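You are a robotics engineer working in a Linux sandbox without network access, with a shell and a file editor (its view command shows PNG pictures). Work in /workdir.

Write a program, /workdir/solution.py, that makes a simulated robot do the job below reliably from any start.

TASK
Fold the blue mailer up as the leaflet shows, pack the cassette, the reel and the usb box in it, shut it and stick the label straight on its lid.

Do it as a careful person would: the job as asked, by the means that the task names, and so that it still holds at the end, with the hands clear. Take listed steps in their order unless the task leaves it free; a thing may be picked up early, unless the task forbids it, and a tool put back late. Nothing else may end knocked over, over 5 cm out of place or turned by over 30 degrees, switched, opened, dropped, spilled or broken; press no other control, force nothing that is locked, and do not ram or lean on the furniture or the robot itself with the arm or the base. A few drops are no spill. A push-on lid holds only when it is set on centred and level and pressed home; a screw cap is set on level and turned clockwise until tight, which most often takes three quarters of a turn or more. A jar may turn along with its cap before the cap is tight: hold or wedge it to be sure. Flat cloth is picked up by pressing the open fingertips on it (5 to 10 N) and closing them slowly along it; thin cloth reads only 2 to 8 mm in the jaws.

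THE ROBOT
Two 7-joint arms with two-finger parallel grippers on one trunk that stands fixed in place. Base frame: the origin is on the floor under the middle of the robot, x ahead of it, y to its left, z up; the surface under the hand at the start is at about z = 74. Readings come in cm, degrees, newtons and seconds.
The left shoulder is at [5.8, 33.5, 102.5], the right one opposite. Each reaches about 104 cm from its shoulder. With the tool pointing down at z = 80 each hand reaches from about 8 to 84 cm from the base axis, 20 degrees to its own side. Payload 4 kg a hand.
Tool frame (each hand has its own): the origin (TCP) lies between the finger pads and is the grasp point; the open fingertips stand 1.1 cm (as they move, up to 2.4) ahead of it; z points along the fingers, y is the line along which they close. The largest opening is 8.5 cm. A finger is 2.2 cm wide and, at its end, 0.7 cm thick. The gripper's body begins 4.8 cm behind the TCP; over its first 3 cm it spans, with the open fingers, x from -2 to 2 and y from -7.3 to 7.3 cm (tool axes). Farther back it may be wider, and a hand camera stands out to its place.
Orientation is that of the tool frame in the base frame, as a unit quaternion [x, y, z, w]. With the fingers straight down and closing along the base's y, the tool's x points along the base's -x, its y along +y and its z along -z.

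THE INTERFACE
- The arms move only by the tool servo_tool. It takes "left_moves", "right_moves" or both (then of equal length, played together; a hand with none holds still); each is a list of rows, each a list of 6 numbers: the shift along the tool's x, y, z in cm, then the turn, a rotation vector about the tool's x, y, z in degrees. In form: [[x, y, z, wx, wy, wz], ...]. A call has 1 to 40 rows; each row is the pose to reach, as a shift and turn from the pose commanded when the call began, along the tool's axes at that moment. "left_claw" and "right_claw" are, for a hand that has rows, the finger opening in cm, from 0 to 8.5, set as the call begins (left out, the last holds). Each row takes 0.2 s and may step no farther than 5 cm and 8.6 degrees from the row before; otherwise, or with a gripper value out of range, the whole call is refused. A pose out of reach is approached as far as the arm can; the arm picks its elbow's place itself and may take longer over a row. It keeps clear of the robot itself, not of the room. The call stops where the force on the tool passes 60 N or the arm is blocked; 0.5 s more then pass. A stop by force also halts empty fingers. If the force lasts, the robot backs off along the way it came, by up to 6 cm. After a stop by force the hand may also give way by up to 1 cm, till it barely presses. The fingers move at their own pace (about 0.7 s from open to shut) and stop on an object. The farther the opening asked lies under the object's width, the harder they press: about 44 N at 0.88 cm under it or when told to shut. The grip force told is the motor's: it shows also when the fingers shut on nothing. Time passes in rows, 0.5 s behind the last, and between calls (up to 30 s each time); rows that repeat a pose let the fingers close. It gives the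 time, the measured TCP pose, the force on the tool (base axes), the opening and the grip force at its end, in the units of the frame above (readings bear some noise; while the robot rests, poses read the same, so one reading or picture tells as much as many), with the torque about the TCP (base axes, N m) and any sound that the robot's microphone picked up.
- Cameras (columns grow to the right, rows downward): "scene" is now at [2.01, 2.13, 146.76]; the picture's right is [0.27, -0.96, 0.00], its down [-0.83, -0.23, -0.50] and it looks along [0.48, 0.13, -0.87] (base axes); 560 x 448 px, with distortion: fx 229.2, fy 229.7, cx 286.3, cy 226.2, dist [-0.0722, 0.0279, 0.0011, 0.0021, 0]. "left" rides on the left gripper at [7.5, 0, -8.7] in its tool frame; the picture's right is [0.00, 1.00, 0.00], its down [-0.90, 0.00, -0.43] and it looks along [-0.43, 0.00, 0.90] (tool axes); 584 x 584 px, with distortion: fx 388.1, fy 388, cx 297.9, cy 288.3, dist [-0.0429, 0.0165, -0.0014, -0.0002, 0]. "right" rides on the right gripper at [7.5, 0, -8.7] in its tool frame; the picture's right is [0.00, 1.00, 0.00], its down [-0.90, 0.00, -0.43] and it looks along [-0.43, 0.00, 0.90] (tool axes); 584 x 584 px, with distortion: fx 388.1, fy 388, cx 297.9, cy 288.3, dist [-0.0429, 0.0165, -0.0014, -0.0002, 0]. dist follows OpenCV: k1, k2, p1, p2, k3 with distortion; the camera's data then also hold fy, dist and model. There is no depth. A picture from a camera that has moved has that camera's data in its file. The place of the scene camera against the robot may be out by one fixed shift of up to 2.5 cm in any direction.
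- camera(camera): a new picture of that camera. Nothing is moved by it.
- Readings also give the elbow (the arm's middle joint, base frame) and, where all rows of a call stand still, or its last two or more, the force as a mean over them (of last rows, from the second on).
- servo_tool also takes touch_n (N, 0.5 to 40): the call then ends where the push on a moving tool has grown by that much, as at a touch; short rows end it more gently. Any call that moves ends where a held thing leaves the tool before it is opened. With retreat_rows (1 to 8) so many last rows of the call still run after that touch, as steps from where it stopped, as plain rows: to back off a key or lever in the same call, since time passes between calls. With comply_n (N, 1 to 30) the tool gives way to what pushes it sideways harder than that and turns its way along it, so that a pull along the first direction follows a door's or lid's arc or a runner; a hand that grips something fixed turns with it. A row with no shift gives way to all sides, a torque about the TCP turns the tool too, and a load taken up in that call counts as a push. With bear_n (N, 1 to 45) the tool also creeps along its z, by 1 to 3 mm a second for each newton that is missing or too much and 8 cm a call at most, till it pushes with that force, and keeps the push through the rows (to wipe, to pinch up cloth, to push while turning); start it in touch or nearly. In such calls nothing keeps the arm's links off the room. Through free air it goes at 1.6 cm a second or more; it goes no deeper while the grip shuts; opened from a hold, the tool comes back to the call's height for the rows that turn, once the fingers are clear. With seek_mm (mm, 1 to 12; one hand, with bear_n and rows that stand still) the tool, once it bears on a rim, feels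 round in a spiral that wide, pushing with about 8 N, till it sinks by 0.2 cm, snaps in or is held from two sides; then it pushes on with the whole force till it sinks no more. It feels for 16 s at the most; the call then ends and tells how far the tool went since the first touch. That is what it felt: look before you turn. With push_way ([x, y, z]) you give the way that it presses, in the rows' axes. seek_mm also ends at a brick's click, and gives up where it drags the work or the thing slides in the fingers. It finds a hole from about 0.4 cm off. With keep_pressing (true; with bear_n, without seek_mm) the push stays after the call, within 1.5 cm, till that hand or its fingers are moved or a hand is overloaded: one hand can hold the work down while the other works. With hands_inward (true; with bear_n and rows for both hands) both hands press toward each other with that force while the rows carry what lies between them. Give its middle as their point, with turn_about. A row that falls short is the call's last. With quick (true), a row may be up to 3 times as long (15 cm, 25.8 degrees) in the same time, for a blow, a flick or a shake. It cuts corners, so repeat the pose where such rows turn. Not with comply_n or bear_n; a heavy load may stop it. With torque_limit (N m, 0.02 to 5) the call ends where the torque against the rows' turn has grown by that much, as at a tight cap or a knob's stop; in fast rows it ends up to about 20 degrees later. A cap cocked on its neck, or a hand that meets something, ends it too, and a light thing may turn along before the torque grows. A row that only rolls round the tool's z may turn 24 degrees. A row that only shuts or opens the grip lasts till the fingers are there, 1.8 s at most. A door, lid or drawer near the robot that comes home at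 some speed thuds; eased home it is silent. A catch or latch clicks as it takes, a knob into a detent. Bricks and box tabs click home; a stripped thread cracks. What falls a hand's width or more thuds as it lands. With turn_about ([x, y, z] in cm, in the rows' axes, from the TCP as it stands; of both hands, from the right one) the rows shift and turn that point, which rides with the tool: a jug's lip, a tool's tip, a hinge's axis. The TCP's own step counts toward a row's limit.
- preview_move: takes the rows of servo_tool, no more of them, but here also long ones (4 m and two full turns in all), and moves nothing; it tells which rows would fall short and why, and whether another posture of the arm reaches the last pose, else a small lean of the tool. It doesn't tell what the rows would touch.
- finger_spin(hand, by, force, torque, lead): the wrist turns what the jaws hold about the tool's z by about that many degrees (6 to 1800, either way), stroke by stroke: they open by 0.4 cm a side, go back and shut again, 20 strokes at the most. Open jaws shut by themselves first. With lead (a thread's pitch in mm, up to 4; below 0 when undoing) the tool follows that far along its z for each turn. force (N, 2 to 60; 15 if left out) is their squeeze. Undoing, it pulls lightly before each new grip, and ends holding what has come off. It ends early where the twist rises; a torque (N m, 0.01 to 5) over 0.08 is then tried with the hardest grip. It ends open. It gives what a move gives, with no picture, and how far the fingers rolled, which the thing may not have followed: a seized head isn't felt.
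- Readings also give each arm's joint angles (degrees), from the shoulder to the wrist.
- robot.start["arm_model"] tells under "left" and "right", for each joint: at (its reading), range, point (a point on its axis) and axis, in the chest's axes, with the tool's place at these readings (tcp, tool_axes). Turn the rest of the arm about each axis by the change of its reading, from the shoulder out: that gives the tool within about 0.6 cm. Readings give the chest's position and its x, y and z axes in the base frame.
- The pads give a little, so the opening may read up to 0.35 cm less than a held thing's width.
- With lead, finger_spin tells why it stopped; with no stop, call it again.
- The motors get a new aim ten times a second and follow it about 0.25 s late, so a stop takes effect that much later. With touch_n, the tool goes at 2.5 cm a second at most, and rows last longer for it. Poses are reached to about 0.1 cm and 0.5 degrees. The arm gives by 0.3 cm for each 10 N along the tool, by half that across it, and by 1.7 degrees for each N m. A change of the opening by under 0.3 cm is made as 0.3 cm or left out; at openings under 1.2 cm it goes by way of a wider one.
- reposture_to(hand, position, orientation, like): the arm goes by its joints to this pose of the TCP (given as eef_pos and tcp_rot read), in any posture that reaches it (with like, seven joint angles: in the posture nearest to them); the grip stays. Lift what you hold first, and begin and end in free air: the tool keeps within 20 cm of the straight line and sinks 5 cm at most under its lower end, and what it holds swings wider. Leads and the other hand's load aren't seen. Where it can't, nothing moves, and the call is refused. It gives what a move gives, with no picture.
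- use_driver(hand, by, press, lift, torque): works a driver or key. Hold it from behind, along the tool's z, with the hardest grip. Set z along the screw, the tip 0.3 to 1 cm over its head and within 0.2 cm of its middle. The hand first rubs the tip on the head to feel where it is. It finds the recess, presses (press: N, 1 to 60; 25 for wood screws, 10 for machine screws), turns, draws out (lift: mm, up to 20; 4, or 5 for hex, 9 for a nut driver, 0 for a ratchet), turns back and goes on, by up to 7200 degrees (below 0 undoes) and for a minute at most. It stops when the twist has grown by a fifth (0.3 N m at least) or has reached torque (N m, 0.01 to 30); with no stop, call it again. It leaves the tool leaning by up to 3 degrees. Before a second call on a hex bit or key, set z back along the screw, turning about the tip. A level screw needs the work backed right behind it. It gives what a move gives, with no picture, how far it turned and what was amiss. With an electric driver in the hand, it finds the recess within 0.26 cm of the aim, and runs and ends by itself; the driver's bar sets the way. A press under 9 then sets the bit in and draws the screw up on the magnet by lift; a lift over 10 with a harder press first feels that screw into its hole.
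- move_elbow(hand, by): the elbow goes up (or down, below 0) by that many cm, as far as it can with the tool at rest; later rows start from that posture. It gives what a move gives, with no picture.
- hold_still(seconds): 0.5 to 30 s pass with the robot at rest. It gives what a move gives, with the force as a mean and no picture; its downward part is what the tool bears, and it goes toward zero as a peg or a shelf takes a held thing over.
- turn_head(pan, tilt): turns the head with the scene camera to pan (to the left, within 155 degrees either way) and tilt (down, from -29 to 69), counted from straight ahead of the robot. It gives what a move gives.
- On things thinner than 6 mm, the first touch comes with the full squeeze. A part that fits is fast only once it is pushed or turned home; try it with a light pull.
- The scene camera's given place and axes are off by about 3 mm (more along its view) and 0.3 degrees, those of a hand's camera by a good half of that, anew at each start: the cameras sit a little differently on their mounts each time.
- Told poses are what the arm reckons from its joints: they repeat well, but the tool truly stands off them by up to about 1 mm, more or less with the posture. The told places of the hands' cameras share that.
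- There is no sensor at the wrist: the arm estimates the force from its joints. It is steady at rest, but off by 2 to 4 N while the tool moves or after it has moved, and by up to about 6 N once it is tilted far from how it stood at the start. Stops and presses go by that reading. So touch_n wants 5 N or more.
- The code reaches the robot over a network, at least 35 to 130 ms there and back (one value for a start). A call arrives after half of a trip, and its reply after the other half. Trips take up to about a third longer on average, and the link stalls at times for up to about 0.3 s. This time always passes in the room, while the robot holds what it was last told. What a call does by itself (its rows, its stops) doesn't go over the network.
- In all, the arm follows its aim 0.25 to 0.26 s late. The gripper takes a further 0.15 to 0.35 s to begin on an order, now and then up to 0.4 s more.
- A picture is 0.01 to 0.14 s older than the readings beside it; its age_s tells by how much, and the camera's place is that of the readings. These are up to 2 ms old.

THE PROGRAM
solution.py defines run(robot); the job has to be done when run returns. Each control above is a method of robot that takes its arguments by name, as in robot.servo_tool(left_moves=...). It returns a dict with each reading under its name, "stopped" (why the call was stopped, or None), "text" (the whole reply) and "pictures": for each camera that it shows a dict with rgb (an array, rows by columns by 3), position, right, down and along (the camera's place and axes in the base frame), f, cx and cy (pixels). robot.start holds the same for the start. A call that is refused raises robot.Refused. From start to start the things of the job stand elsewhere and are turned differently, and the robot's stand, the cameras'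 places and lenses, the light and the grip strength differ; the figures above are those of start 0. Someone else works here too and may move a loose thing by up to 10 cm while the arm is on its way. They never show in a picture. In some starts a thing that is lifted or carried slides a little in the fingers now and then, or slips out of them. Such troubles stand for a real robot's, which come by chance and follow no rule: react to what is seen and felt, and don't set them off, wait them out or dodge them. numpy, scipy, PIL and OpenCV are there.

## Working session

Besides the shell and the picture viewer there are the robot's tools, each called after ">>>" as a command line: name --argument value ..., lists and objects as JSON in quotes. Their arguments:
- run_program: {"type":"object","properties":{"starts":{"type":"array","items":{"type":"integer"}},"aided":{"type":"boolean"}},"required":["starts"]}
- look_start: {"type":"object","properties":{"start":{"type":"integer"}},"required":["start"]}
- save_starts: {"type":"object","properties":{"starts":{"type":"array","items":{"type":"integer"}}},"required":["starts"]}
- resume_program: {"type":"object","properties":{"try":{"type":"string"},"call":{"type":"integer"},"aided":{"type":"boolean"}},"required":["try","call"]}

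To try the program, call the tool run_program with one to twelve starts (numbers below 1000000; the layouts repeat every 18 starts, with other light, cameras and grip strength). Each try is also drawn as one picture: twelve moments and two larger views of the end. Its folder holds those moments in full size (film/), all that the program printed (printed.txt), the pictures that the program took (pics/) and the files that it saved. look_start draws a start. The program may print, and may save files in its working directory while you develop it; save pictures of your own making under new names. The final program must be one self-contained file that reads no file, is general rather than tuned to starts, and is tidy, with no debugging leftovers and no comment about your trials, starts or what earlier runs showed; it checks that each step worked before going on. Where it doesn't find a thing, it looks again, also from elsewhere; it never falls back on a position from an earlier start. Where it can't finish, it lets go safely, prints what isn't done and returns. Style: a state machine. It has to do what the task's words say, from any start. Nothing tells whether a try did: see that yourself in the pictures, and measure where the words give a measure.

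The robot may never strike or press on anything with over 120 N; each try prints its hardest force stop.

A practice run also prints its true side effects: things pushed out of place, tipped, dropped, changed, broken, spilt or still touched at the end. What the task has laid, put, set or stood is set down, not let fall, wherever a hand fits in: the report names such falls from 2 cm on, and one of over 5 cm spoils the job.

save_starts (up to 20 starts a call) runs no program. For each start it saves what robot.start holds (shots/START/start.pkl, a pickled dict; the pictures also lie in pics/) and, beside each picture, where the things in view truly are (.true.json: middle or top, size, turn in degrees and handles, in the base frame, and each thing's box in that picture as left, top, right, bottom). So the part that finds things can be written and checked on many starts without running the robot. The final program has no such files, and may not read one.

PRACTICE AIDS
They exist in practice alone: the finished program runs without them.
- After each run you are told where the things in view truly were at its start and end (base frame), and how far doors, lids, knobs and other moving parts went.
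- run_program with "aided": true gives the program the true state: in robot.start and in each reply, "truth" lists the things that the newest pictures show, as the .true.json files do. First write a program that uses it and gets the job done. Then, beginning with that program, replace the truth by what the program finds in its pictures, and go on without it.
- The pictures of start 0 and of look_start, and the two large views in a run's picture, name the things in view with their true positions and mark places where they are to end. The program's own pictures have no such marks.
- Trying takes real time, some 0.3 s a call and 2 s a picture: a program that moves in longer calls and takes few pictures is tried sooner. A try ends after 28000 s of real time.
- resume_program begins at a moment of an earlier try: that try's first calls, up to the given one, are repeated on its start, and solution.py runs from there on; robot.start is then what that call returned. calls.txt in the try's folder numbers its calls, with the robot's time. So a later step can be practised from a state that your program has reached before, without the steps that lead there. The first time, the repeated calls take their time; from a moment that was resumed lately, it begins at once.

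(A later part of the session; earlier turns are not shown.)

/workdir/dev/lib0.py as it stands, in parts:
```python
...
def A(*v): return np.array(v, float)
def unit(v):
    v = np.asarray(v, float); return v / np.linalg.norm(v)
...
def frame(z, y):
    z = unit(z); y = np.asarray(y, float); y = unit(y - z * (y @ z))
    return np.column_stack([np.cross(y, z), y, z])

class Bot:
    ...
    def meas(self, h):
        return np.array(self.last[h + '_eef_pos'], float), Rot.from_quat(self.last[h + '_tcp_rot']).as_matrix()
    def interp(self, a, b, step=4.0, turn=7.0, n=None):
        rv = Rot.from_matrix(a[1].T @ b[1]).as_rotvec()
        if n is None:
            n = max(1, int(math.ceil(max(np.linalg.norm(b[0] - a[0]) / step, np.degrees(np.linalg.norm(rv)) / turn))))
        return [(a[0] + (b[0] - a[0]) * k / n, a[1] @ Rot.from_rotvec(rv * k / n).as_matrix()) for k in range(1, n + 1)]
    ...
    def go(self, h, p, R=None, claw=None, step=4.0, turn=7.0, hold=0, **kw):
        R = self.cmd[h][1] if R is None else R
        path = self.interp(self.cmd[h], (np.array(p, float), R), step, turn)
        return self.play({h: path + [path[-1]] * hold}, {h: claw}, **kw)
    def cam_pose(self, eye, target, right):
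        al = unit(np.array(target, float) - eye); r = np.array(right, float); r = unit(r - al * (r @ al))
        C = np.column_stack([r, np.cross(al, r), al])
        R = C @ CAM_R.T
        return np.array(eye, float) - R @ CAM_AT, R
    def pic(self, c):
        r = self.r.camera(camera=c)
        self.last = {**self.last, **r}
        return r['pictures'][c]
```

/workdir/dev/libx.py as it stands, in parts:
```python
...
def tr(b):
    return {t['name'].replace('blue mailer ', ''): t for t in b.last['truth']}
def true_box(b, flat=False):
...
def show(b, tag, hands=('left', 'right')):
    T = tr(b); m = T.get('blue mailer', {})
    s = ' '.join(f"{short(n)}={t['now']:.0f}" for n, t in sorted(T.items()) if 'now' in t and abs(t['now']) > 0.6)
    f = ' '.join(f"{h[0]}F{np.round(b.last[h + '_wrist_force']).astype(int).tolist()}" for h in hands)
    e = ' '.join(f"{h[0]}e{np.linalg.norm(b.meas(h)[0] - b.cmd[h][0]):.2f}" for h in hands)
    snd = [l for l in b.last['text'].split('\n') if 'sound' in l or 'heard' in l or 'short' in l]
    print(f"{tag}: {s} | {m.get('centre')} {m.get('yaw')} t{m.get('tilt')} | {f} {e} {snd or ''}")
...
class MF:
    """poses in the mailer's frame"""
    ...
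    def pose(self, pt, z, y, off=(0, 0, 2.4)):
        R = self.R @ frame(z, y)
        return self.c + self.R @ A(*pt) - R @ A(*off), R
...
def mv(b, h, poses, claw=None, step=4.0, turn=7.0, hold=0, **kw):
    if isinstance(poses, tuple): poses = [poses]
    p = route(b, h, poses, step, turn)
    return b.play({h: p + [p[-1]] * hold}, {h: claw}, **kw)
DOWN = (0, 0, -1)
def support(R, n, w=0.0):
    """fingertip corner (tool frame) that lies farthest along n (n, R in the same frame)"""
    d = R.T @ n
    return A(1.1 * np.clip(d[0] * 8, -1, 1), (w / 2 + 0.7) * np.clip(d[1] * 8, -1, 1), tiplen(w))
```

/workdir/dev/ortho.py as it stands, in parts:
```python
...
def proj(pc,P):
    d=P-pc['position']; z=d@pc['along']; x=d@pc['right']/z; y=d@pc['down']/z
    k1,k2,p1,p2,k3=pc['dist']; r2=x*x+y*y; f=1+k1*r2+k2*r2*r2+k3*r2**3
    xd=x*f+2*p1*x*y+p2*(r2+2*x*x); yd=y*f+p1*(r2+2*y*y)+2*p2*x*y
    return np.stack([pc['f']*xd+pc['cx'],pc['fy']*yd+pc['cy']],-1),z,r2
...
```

```bash
cd /workdir/dev
cat > kin.py <<'EOF'
class Arm:
    """Kinematics of one arm from the model that the robot gives."""
    def __init__(self, model, chest):
        self.q0 = np.radians(model['at']); self.lim = np.radians(model['range'])
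        self.pt = np.array(model['point']) + chest; self.ax = np.array([unit(a) for a in model['axis']])
        self.tcp = np.array(model['tcp']) + chest
        self.R0 = Rot.from_matrix(np.array(model['tool_axes']).T).as_matrix()
        self.K = [np.cross(np.eye(3), a) for a in self.ax]
    def fk(self, q):
        R = np.eye(3); t = np.zeros(3); pts = []; axes = []
        for i in range(7):
            pts.append(R @ self.pt[i] + t); axes.append(R @ self.ax[i])
            d = q[i] - self.q0[i]; K = self.K[i]
            E = np.eye(3) + math.sin(d) * K + (1 - math.cos(d)) * (K @ K)
            t = t + R @ (self.pt[i] - E @ self.pt[i]); R = R @ E
        return R @ self.tcp + t, R @ self.R0, np.array(pts), np.array(axes)
    def ik(self, p, R, q, iters=40, bias=0.0):
        q = np.array(q, float)
        for _ in range(iters):
            pc, Rc, pts, axes = self.fk(q)
            e = np.r_[(p - pc) / 30, Rot.from_matrix(R @ Rc.T).as_rotvec()]
            if np.abs(e).max() < 2e-3 and not bias: break
            J = np.vstack([np.cross(axes, pc - pts).T / 30, axes.T])
            Ji = J.T @ np.linalg.inv(J @ J.T + 1e-3 * np.eye(6))
            u = (q - self.lim.mean(1)) / (np.ptp(self.lim, axis=1) / 2)
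            dq = Ji @ e - (np.eye(7) - Ji @ J) @ (bias * u ** 7)
            q = np.clip(q + dq * min(1, 0.3 / max(np.abs(dq).max(), 1e-9)), self.lim[:, 0], self.lim[:, 1])
        return q, np.abs(e).max()
EOF
cat > e6.py <<'EOF'
import pickle
def run(robot):
    t0 = time.time()
    b = Bot(robot); out = {}
    RL = frame(DOWN, (1, 0, 0))          # left camera to its left
    mv(b, 'left', [(A(45, 18, 102), frame(DOWN, (0.5, 0.5, 0)) @ np.eye(3))] if 0 else [(A(45, 18, 102), frame(DOWN, (-1, 0, 0))), (A(45, 12, 95), frame(DOWN, (-1, -0.01, 0)))], claw=0)
    print(b.last['left_joint angles'])
    p, R = b.cam_pose(A(45, -20, 100), A(45, 12, 101), A(-1, 0, 0))
    print(R[:, 2], R[:, 0])
    p, R = b.cam_pose(A(45, -20, 101), A(45, 12, 101), A(1, 0, 0))
    print(R[:, 2], R[:, 0])
    p, R = b.cam_pose(A(45, -20, 101), A(45, 12, 101), A(-1, 0, 0))
    if R[2, 2] > 0: p, R = b.cam_pose(A(45, -20, 101), A(45, 12, 101), A(1, 0, 0))
    mv(b, 'right', [(A(45, -25, 104), frame(DOWN, (1, 0, 0)))], hold=0)
    mv(b, 'right', [(p, R)], hold=1); print(b.last['right_joint angles'])
    for name, y, w in (('c', (-1, -0.01, 0), 0), ('m', (-1, -0.01, 0), 4), ('o', (-1, -0.01, 0), 8.5), ('s', (0, -1, 0), 0), ('b', (1, -0.01, 0), 0)):
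        mv(b, 'left', (A(45, 12, 95), frame(DOWN, y)), claw=w, hold=4 if name in 'mo' else 1)
        out[name] = (b.meas('left'), b.last['left_gripper_width'], b.pic('right'))
    pickle.dump(out, open('grip.pkl', 'wb'))
    print('real', time.time() - t0)
EOF
cat lib0.py libx.py e6.py > ../solution.py
```

```text
(no output)
```

>>> run_program --starts '[6]'

```text
start 6: the program ran to its end; ended at 28 s after 14 calls; force stops 0; side effects: none; picture: runs/011_start6/film.png
truly, at the start (base frame, cm): blue mailer middle [45.4, 0.3, 74.1], turned -85.0 degrees; cassette middle [76.5, -14.7, 74.8], turned -70.0 degrees; blue mailer inside top [45.8, 0.3, 74.3], turned -85.0 degrees; reel middle [45.3, -29.3, 74.8], turned -78.0 degrees; usb box middle [64.8, -19.9, 74.8], turned 152.0 degrees; label middle [50.0, 43.0, 81.5], turned -73.0 degrees; blue mailer left back ear middle [53.0, 12.6, 74.1], turned to 0.0 degrees (shut 90.0, open 0.0); blue mailer left outer wall middle [44.2, 12.9, 74.1], turned to -0.0 degrees (shut 90.0, open 0.0); blue mailer left wall top middle [43.8, 16.4, 74.1], turned to 0.0 degrees (shut 90.0, open 0.0); blue mailer left lid wing middle [61.9, 12.6, 74.1], turned to 0.0 degrees (shut 90.0, open 0.0); blue mailer left inner wall middle [43.5, 19.9, 74.1], turned to 0.0 degrees (shut 90.0, open 0.0); blue mailer back wall middle [54.2, 1.2, 74.1], turned to -0.0 degrees (shut 90.0, open 0.0); blue mailer right inner wall middle [47.2, -19.3, 74.1], turned to 0.0 degrees (shut 90.0, open 0.0); blue mailer lid middle [62.9, 2.0, 74.1], turned to -0.0 degrees (shut 90.0, open 0.0); blue mailer right wall top middle [46.9, -15.8, 74.1], turned to 0.0 degrees (shut 90.0, open 0.0); blue mailer left front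 ear middle [35.5, 10.9, 74.1], turned to -0.0 degrees (shut 90.0, open 0.0)
truly, at the end (base frame, cm): blue mailer middle [45.4, 0.3, 74.1], turned -85.0 degrees; cassette middle [76.5, -14.7, 74.8], turned -70.0 degrees; blue mailer inside top [45.8, 0.3, 74.3], turned -85.0 degrees; reel middle [45.3, -29.3, 74.8], turned -78.0 degrees; usb box middle [64.8, -19.9, 74.8], turned 152.0 degrees; label middle [50.0, 43.0, 81.5], turned -73.0 degrees; blue mailer left outer wall middle [44.2, 12.9, 74.1], turned to -0.0 degrees (shut 90.0, open 0.0); blue mailer left wall top middle [43.8, 16.4, 74.1], turned to 0.0 degrees (shut 90.0, open 0.0); blue mailer left back ear middle [53.0, 12.6, 74.1], turned to 0.0 degrees (shut 90.0, open 0.0); blue mailer left inner wall middle [43.5, 19.9, 74.1], turned to 0.0 degrees (shut 90.0, open 0.0); blue mailer left front ear middle [35.5, 10.9, 74.1], turned to -0.0 degrees (shut 90.0, open 0.0); blue mailer back wall middle [54.2, 1.2, 74.1], turned to -0.0 degrees (shut 90.0, open 0.0); blue mailer front wall middle [36.5, -0.5, 74.1], turned to 0.0 degrees (shut 90.0, open 0.0); blue mailer left lid wing middle [61.9, 12.6, 74.1], turned to 0.0 degrees (shut 90.0, open 0.0); blue mailer lid middle [62.9, 2.0, 74.1], turned to -0.0 degrees (shut 90.0, open 0.0); blue mailer right outer wall middle [46.6, -12.2, 74.1], turned to -0.0 degrees (shut 90.0, open 0.0)
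truly, parts that move: blue mailer left back ear turns from 90 (shut) to 0 (open) degrees: 0 at the start, 0 to 0 on the way, 0 at the end; blue mailer left outer wall turns from 90 (shut) to 0 (open) degrees: -0 at the start, -0 to -0 on the way, -0 at the end; blue mailer left wall top turns from 90 (shut) to 0 (open) degrees: 0 at the start, 0 to 0 on the way, 0 at the end; blue mailer left lid wing turns from 90 (shut) to 0 (open) degrees: 0 at the start, 0 to 0 on the way, 0 at the end; blue mailer left inner wall turns from 90 (shut) to 0 (open) degrees: 0 at the start, 0 to 0 on the way, 0 at the end; blue mailer back wall turns from 90 (shut) to 0 (open) degrees: -0 at the start, -0 to -0 on the way, -0 at the end; blue mailer right inner wall turns from 90 (shut) to 0 (open) degrees: 0 at the start, 0 to 0 on the way, 0 at the end; blue mailer lid turns from 90 (shut) to 0 (open) degrees: -0 at the start, -0 to -0 on the way, -0 at the end
[12.8, 25.5, -22.5, 94.6, 10.8, 62.2, 51.1]
[ 0.          0.91532505 -0.40270654] [ 0.         -0.40270654 -0.91532505]
[0.     0.9023 0.4311] [ 0.     -0.4311  0.9023]
STOP None ['right hand out of reach, approached as far as the arm can: row 6 (row 6: joint 3, 7 at its end (1 is at the shoulder); short by 0.4 cm and 5.0 degrees)']
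[-6.1, 113.2, -175.5, 115.0, 88.1, 111.4, 175.3]
real 30.027846336364746
```

```bash
cd /workdir; python3 - <<'EOF'
import pickle, numpy as np, cv2, sys
sys.path.insert(0,'dev')
from ortho import proj
o=pickle.load(open('runs/011_start6/grip.pkl','rb'))
ims=[]
for k,((p,R),w,pc) in o.items():
    S=16
    X,Z=np.meshgrid(np.arange(-12*S,12*S)/S,np.arange(28*S,-4*S,-1)/S)
    uv,z,r2=proj(pc,np.stack([p[0]+X,X*0+p[1],p[2]+Z],-1)); uv=uv.astype(np.float32)
    im=cv2.remap(pc['rgb'],uv[...,0],uv[...,1],cv2.INTER_CUBIC)[...,::-1].copy()
    im=(255*(im/255.)**0.6).astype(np.uint8)
    for x in range(-10,11,2): cv2.line(im,((x+12)*S,0),((x+12)*S,32*S),(0,0,255) if x==0 else (0,200,200),1) if x%4==0 else None; cv2.putText(im,str(x),((x+12)*S-6,32*S-4),0,0.35,(0,0,255))
    for zz in range(0,28,4): cv2.line(im,(0,(28-zz)*S),(24*S,(28-zz)*S),(0,200,200),1); cv2.putText(im,str(zz),(0,(28-zz)*S),0,0.4,(0,0,255))
    ims.append(im); print(k,p,w,pc['position'],pc['along'])
cv2.imwrite('pics/grip.png',np.hstack(ims))
EOF
```

```text
c [44.97 11.97 95.03] 0.0 [ 43.89 -20.45 100.95] [ 0.0765  0.997  -0.0026]
m [44.97 11.97 95.03] 4.0 [ 43.89 -20.46 100.94] [ 0.0766  0.997  -0.0019]
o [44.97 11.97 95.03] 8.51 [ 43.89 -20.46 100.93] [ 0.0766  0.997  -0.0019]
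s [44.98 11.93 95.01] 0.0 [ 43.89 -20.46 100.93] [ 0.0766  0.997  -0.0019]
b [45.04 12.02 95.01] 0.0 [ 43.89 -20.45 100.94] [ 0.0766  0.997  -0.0019]
```

View /workdir/pics/grip.png

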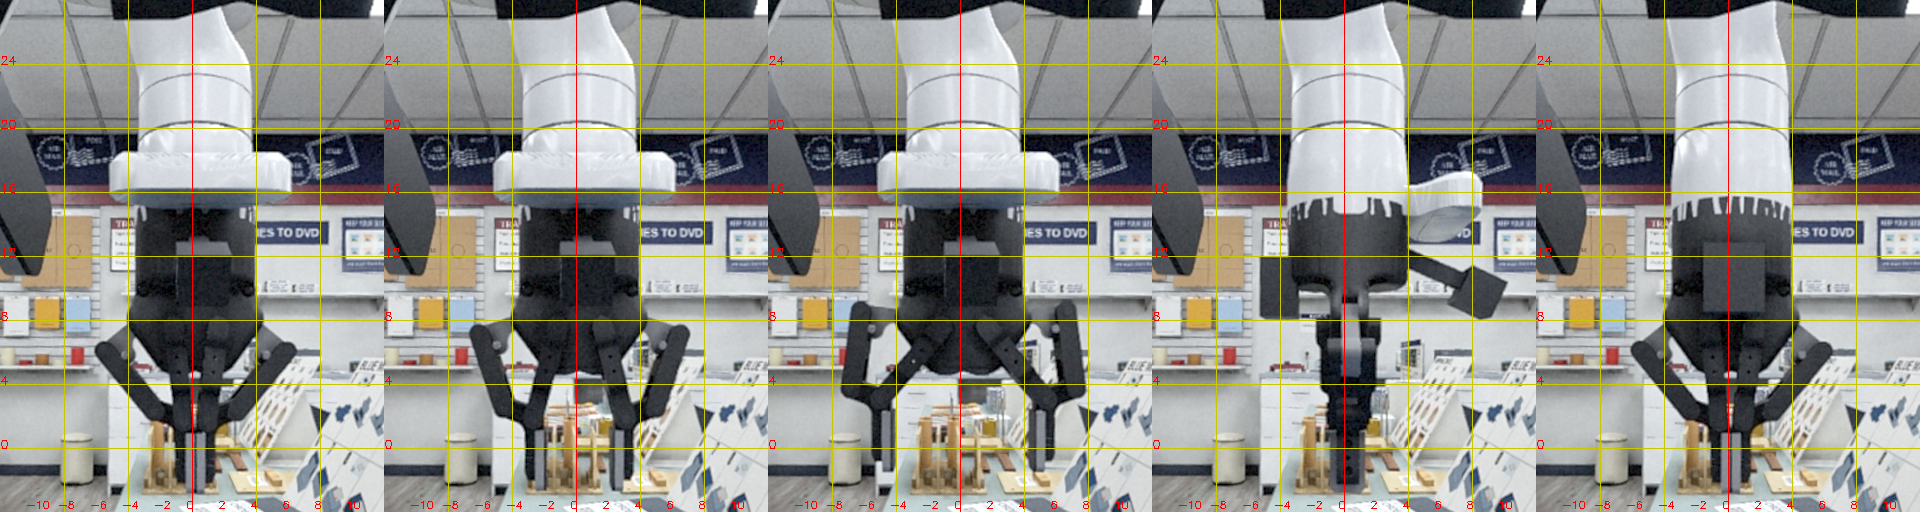

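```bash
cd /workdir/dev
cat > e7.py <<'EOF'
def run(robot):
    t0 = time.time()
    b = Bot(robot)
    M = MF(*true_box(b, True))
    zl = unit(A(0, -0.1, -1))
    hold = lambda z: M.pose((2.0, 4.0, z), zl, (1, 0, 0), (1.1, 0, 2.4))
    b.go('right', A(36, -15, 95), claw=0); b.pic('right')
    mv(b, 'left', [M.pose((-5, 0, 22), DOWN, (0, -1, 0)), hold(15), hold(1.0)], claw=0)
    mv(b, 'left', hold(-1.3), step=0.7, hold=1); show(b, f'hold')
    X = 2.6
    def tip(y, z, lean=0):
        a = math.radians(lean)
        return M.pose((X, y, z), (0, math.sin(a), -math.cos(a)), (-1, 0, 0), (-1.1, 0, 2.4))
    def arc(th, L, lean=0):
        t = math.radians(th)
        return tip(-5.65 - L * math.cos(t) - 0.15 * math.sin(t), 0.15 + L * math.sin(t) - 0.15 * math.cos(t), lean)
    mv(b, 'right', [tip(-13, 8), tip(-13, 1)], claw=0)
    mv(b, 'right', [tip(-13, -0.03), tip(-12.3, -0.03), tip(-10.8, -0.03)], step=0.5, hold=1); show(b, 'push')
    for ths in ((2, 5, 9), (14, 19), (26, 33, 40)):
        mv(b, 'right', [arc(th, 5.15, 0) for th in ths]); show(b, f'arc {ths[-1]}')
        if tr(b)['front wall']['now'] < 3: return
    mv(b, 'right', arc(40, 8, 0)); show(b, 'released')
    mv(b, 'left', hold(-0.5), step=0.7)
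    def arc(th, L=4.8):
        t = math.radians(th); a = math.radians(np.interp(th, [0, 70, 100, 130, 180], [25, 25, 45, 45, 25]))
        R = frame((0, math.sin(a), -math.cos(a)), (-1, 0, 0))
        n = A(0, math.sin(t), math.cos(t))
        pt = A(X, -5.65 - L * math.cos(t), 0.15 + L * math.sin(t)) - 0.15 * n
        return M.pose(pt, R[:, 2], R[:, 1], support(R, n))
    def sweep(a, c): mv(b, 'right', [arc(x) for x in np.linspace(a, c, int(abs(c - a) / 8) + 2)[1:]], hold=1)
    mv(b, 'right', [tip(-14, 0.9, 25), tip(-11.5, 0.9, 25), arc(20)]); show(b, 'under')
    if tr(b)['front wall']['now'] < 10: return
    sweep(20, 125); show(b, 'at 125')
    for t in (3, 10, 25):
        b.last = robot.hold_still(seconds=t); show(b, f'held {t}')
        sweep(125, 60); show(b, 'free')
        if t < 25: sweep(60, 125)
    print(b.last['right_joint angles'], 'real', time.time() - t0)
EOF
cat lib0.py libx.py e7.py > ../solution.py
```

```text
(no output)
```

>>> run_program --starts '[9]' --aided true

```text
start 9: the program ran to its end; ended at 23 s after 13 calls; force stops 0; side effects: tm mailer is still touched; picture: runs/012_start9/film.png
truly, at the start (base frame, cm): blue mailer middle [54.5, 2.5, 74.1], turned -79.0 degrees; cassette middle [50.2, -31.6, 74.8], turned -97.0 degrees; blue mailer inside top [54.9, 2.6, 74.3], turned -79.0 degrees; reel middle [59.3, -26.7, 74.8], turned -89.0 degrees; usb box middle [71.5, -25.0, 74.8], turned 121.0 degrees; label middle [44.3, 35.6, 81.5], turned -83.0 degrees; blue mailer left outer wall middle [52.1, 14.9, 74.1], turned to -0.0 degrees (shut 90.0, open 0.0); blue mailer left wall top middle [51.3, 18.4, 74.1], turned to 0.0 degrees (shut 90.0, open 0.0); blue mailer left back ear middle [60.9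, 15.5, 74.1], turned to 0.0 degrees (shut 90.0, open 0.0); blue mailer left inner wall middle [50.7, 21.8, 74.1], turned to 0.0 degrees (shut 90.0, open 0.0); blue mailer left front ear middle [43.7, 12.1, 74.1], turned to -0.0 degrees (shut 90.0, open 0.0); blue mailer back wall middle [63.3, 4.3, 74.1], turned to -0.0 degrees (shut 90.0, open 0.0); blue mailer front wall middle [45.8, 0.8, 74.1], turned to 0.0 degrees (shut 90.0, open 0.0); blue mailer left lid wing middle [69.8, 16.4, 74.1], turned to 0.0 degrees (shut 90.0, open 0.0); label feeder middle [48.0, 36.1, 77.7], turned -83.0 degrees; blue mailer lid middle [71.8, 6.0, 74.1], turned to -0.0 degrees (shut 90.0, open 0.0)
truly, at the end (base frame, cm): blue mailer middle [55.2, 2.5, 74.1], turned -79.0 degrees; cassette middle [50.2, -31.6, 74.8], turned -97.0 degrees; blue mailer inside top [55.6, 2.6, 74.3], turned -79.0 degrees; usb box middle [71.5, -25.0, 74.8], turned 121.0 degrees; label middle [44.3, 35.6, 81.5], turned -83.0 degrees; blue mailer front wall middle [46.5, 0.8, 74.5], turned to 5.7 degrees (shut 90.0, open 0.0); blue mailer back wall middle [64.0, 4.2, 74.2], turned to 0.0 degrees (shut 90.0, open 0.0); blue mailer right front ear middle [48.8, -10.5, 74.5], turned to 0.0 degrees (shut 90.0, open 0.0); blue mailer right outer wall middle [57.6, -9.9, 74.2], turned to 0.3 degrees (shut 90.0, open 0.0); blue mailer right back ear middle [66.0, -7.1, 74.2], turned to 0.1 degrees (shut 90.0, open 0.0); blue mailer right wall top middle [58.3, -13.4, 74.2], turned to -0.0 degrees (shut 90.0, open 0.0); blue mailer left front ear middle [44.5, 12.1, 74.5], turned to 0.0 degrees (shut 90.0, open 0.0); blue mailer left back ear middle [61.7, 15.4, 74.2], turned to 0.1 degrees (shut 90.0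, open 0.0); blue mailer left outer wall middle [52.8, 14.9, 74.2], turned to 0.3 degrees (shut 90.0, open 0.0); blue mailer lid middle [72.6, 5.8, 74.2], turned to -0.0 degrees (shut 90.0, open 0.0); blue mailer right lid wing middle [74.6, -4.6, 74.2], turned to 0.0 degrees (shut 90.0, open 0.0)
truly, parts that move: blue mailer left outer wall turns from 90 (shut) to 0 (open) degrees: -0 at the start, -0 to 0.3 on the way, 0.3 at the end; blue mailer left wall top turns from 90 (shut) to 0 (open) degrees: 0 at the start, 0 to 0 on the way, 0 at the end; blue mailer left back ear turns from 90 (shut) to 0 (open) degrees: 0 at the start, 0 to 0.1 on the way, 0.1 at the end; blue mailer left inner wall turns from 90 (shut) to 0 (open) degrees: 0 at the start, 0 to 0 on the way, 0 at the end; blue mailer left front ear turns from 90 (shut) to 0 (open) degrees: -0 at the start, -0 to -0 on the way, 0 at the end; blue mailer back wall turns from 90 (shut) to 0 (open) degrees: -0 at the start, -0 to 0.2 on the way, 0 at the end; blue mailer front wall turns from 90 (shut) to 0 (open) degrees: 0 at the start, 0 to 12.3 on the way, 5.7 at the end; blue mailer left lid wing turns from 90 (shut) to 0 (open) degrees: 0 at the start, 0 to 0 on the way, 0 at the end
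hold:  | [54.7, 2.4, 74.1] -79.0 t0 | lF[-8, 3, 22] rF[1, -1, 0] le1.51 re0.10 
push:  | [55.3, 2.4, 74.1] -79.0 t0 | lF[1, 1, 17] rF[-10, -3, 1] le1.61 re0.60 
arc 9: FW=5 | [55.3, 2.4, 74.1] -79.0 t0 | lF[1, 1, 17] rF[-8, -2, -3] le1.61 re0.65 
arc 19: FW=12 | [55.4, 2.4, 74.2] -79.0 t0 | lF[1, 1, 17] rF[-11, -2, -3] le1.63 re0.70 
arc 40: FW=6 | [55.5, 2.5, 74.1] -79.0 t0 | lF[4, 1, 15] rF[-1, -1, -2] le1.69 re0.09 
released: FW=6 | [55.5, 2.5, 74.1] -79.0 t0 | lF[4, 1, 15] rF[1, 0, 0] le1.69 re0.07 
under: FW=6 | [55.2, 2.5, 74.1] -79.0 t0 | lF[3, 0, 7] rF[-1, -3, 0] le0.85 re0.07
```

```bash
cd /workdir/dev; python3 - <<'EOF'
s=open('e7.py').read()
s=s.replace("""    def arc(th, L, lean=0):
        t = math.radians(th)
        return tip(-5.65 - L * math.cos(t) - 0.15 * math.sin(t), 0.15 + L * math.sin(t) - 0.15 * math.cos(t), lean)
    mv(b, 'right', [tip(-13, 8), tip(-13, 1)], claw=0)
    mv(b, 'right', [tip(-13, -0.03), tip(-12.3, -0.03), tip(-10.8, -0.03)], step=0.5, hold=1); show(b, 'push')
""","""    W = 5.0
    def pad(y, z):
        a = math.radians(5)
        return M.pose((X, y, z + 0.05), (0, math.sin(a), -math.cos(a)), (0, 1, 0), (0, -W / 2, 2.4 - 0.32))
    def arc(th, L, lean=0):
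        t = math.radians(th)
        return pad(-5.65 + 0.5 - (L + 0.5) * math.cos(t) - 0.15 * math.sin(t), 0.15 + (L + 0.5) * math.sin(t) - 0.15 * math.cos(t))
    mv(b, 'right', [pad(-13, 8), pad(-13, 1)], claw=W)
    for z in (0.2, 0.05, -0.1, -0.25):
        mv(b, 'right', pad(-13, z), hold=2); show(b, f'z {z} {b.meas("right")[0][2] - b.cmd["right"][0][2]:.2f}')
    mv(b, 'right', [pad(-13, -0.03), pad(-12.3, -0.03), pad(-11.0, -0.03)], step=0.5, hold=1); show(b, 'push')
""").replace("arc(th, 5.15, 0)","arc(th, 5.35, 0)").replace("mv(b, 'right', arc(40, 8, 0)); show","mv(b, 'right', [arc(40, 7, 0), pad(-16, 6)], step=1); show")
s=s.replace("mv(b, 'right', [tip(-14, 0.9, 25), tip(-11.5, 0.9, 25), arc(20)]); show(b, 'under')","mv(b, 'right', [tip(-15, 3, 25), tip(-14, 1.05, 25), tip(-11.5, 1.05, 25), arc(20)], claw=0); show(b, 'under')")
open('e7.py','w').write(s)
EOF
cat lib0.py libx.py e7.py > ../solution.py
```

```text
(no output)
```

>>> resume_program --try "012_start9" --call 2 --aided true

```text
start 9: the program ran to its end; ended at 33 s after 17 calls; force stops 0; side effects: tm mailer is still touched; picture: runs/013_start9/film.png
truly, at the start (base frame, cm): blue mailer middle [54.5, 2.5, 74.1], turned -79.0 degrees; cassette middle [50.2, -31.6, 74.8], turned -97.0 degrees; blue mailer inside top [54.9, 2.6, 74.3], turned -79.0 degrees; reel middle [59.3, -26.7, 74.8], turned -89.0 degrees; usb box middle [71.5, -25.0, 74.8], turned 121.0 degrees; label middle [44.3, 35.6, 81.5], turned -83.0 degrees; blue mailer left outer wall middle [52.1, 14.9, 74.1], turned to -0.0 degrees (shut 90.0, open 0.0); blue mailer left wall top middle [51.3, 18.4, 74.1], turned to 0.0 degrees (shut 90.0, open 0.0); blue mailer left back ear middle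 [60.9, 15.5, 74.1], turned to 0.0 degrees (shut 90.0, open 0.0); blue mailer left inner wall middle [50.7, 21.8, 74.1], turned to 0.0 degrees (shut 90.0, open 0.0); blue mailer left front ear middle [43.7, 12.1, 74.1], turned to -0.0 degrees (shut 90.0, open 0.0); blue mailer back wall middle [63.3, 4.3, 74.1], turned to -0.0 degrees (shut 90.0, open 0.0); blue mailer front wall middle [45.8, 0.8, 74.1], turned to 0.0 degrees (shut 90.0, open 0.0); blue mailer left lid wing middle [69.8, 16.4, 74.1], turned to 0.0 degrees (shut 90.0, open 0.0); label feeder middle [48.0, 36.1, 77.7], turned -83.0 degrees; blue mailer lid middle [71.8, 6.0, 74.1], turned to -0.0 degrees (shut 90.0, open 0.0)
truly, at the end (base frame, cm): blue mailer middle [55.2, 2.5, 74.1], turned -79.0 degrees; cassette middle [50.2, -31.6, 74.8], turned -97.0 degrees; blue mailer inside top [55.6, 2.5, 74.3], turned -79.0 degrees; usb box middle [71.5, -25.0, 74.8], turned 121.0 degrees; label middle [44.3, 35.6, 81.5], turned -83.0 degrees; blue mailer front wall middle [46.5, 0.7, 74.5], turned to 5.9 degrees (shut 90.0, open 0.0); blue mailer back wall middle [63.9, 4.2, 74.1], turned to -0.0 degrees (shut 90.0, open 0.0); blue mailer right front ear middle [48.8, -10.5, 74.5], turned to -0.0 degrees (shut 90.0, open 0.0); blue mailer right outer wall middle [57.6, -9.9, 74.2], turned to 0.5 degrees (shut 90.0, open 0.0); blue mailer right back ear middle [66.0, -7.1, 74.2], turned to 0.0 degrees (shut 90.0, open 0.0); blue mailer right wall top middle [58.3, -13.4, 74.2], turned to -0.0 degrees (shut 90.0, open 0.0); blue mailer left front ear middle [44.4, 12.1, 74.5], turned to -0.0 degrees (shut 90.0, open 0.0); blue mailer left back ear middle [61.6, 15.4, 74.2], turned to 0.0 degrees (shut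 90.0, open 0.0); blue mailer lid middle [72.5, 5.9, 74.2], turned to 0.0 degrees (shut 90.0, open 0.0); blue mailer left outer wall middle [52.8, 14.8, 74.2], turned to 0.3 degrees (shut 90.0, open 0.0); blue mailer right lid wing middle [74.6, -4.5, 74.2], turned to 0.0 degrees (shut 90.0, open 0.0)
truly, parts that move: blue mailer left outer wall turns from 90 (shut) to 0 (open) degrees: -0 at the start, -0 to 0.4 on the way, 0.3 at the end; blue mailer left wall top turns from 90 (shut) to 0 (open) degrees: 0 at the start, 0 to 0 on the way, 0 at the end; blue mailer left back ear turns from 90 (shut) to 0 (open) degrees: 0 at the start, 0 to 0 on the way, 0 at the end; blue mailer left inner wall turns from 90 (shut) to 0 (open) degrees: 0 at the start, 0 to 0 on the way, 0 at the end; blue mailer left front ear turns from 90 (shut) to 0 (open) degrees: -0 at the start, -0 to -0 on the way, -0 at the end; blue mailer back wall turns from 90 (shut) to 0 (open) degrees: -0 at the start, -0 to 1.1 on the way, -0 at the end; blue mailer front wall turns from 90 (shut) to 0 (open) degrees: 0 at the start, 0 to 12.9 on the way, 5.9 at the end; blue mailer left lid wing turns from 90 (shut) to 0 (open) degrees: 0 at the start, 0 to 0 on the way, 0 at the end
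hold:  | [54.6, 2.4, 74.1] -79.0 t0 | lF[-7, 4, 24] rF[0, -1, 0] le1.51 re0.07 
z 0.2 0.07:  | [54.7, 2.4, 74.1] -79.0 t0 | lF[-7, 4, 24] rF[1, -2, 2] le1.51 re0.08 
z 0.05 0.04:  | [54.7, 2.4, 74.1] -79.0 t0 | lF[-7, 4, 24] rF[0, -2, 2] le1.51 re0.06 
z -0.1 0.07:  | [54.7, 2.4, 74.1] -79.0 t0 | lF[-7, 4, 24] rF[0, -2, 2] le1.51 re0.09 
z -0.25 0.21:  | [54.7, 2.4, 74.1] -79.0 t0 | lF[-7, 4, 23] rF[0, -2, 4] le1.51 re0.22 
push:  | [55.3, 2.4, 74.1] -79.0 t0 | lF[1, 1, 19] rF[-9, -2, 0] le1.60 re0.37 
arc 9: FW=6 | [55.3, 2.4, 74.1] -79.0 t0 | lF[1, 1, 19] rF[-7, -2, -2] le1.59 re0.46 
arc 19: BW=1 FW=13 | [55.3, 2.4, 74.3] -79.0 t1 | lF[1, 1, 19] rF[-8, -3, -4] le1.63 re0.47 
arc 40: FW=7 | [55.4, 2.4, 74.1] -79.0 t0 | lF[3, 0, 18] rF[0, 0, -1] le1.62 re0.05 
released: FW=7 | [55.4, 2.4, 74.1] -79.0 t0 | lF[3, 0, 19] rF[1, 0, -1] le1.62 re0.05 
under: FW=6 | [55.2, 2.5, 74.1] -79.0 t0 | lF[4, 0, 9] rF[0, -2, 1] le0.83 re0.10
```

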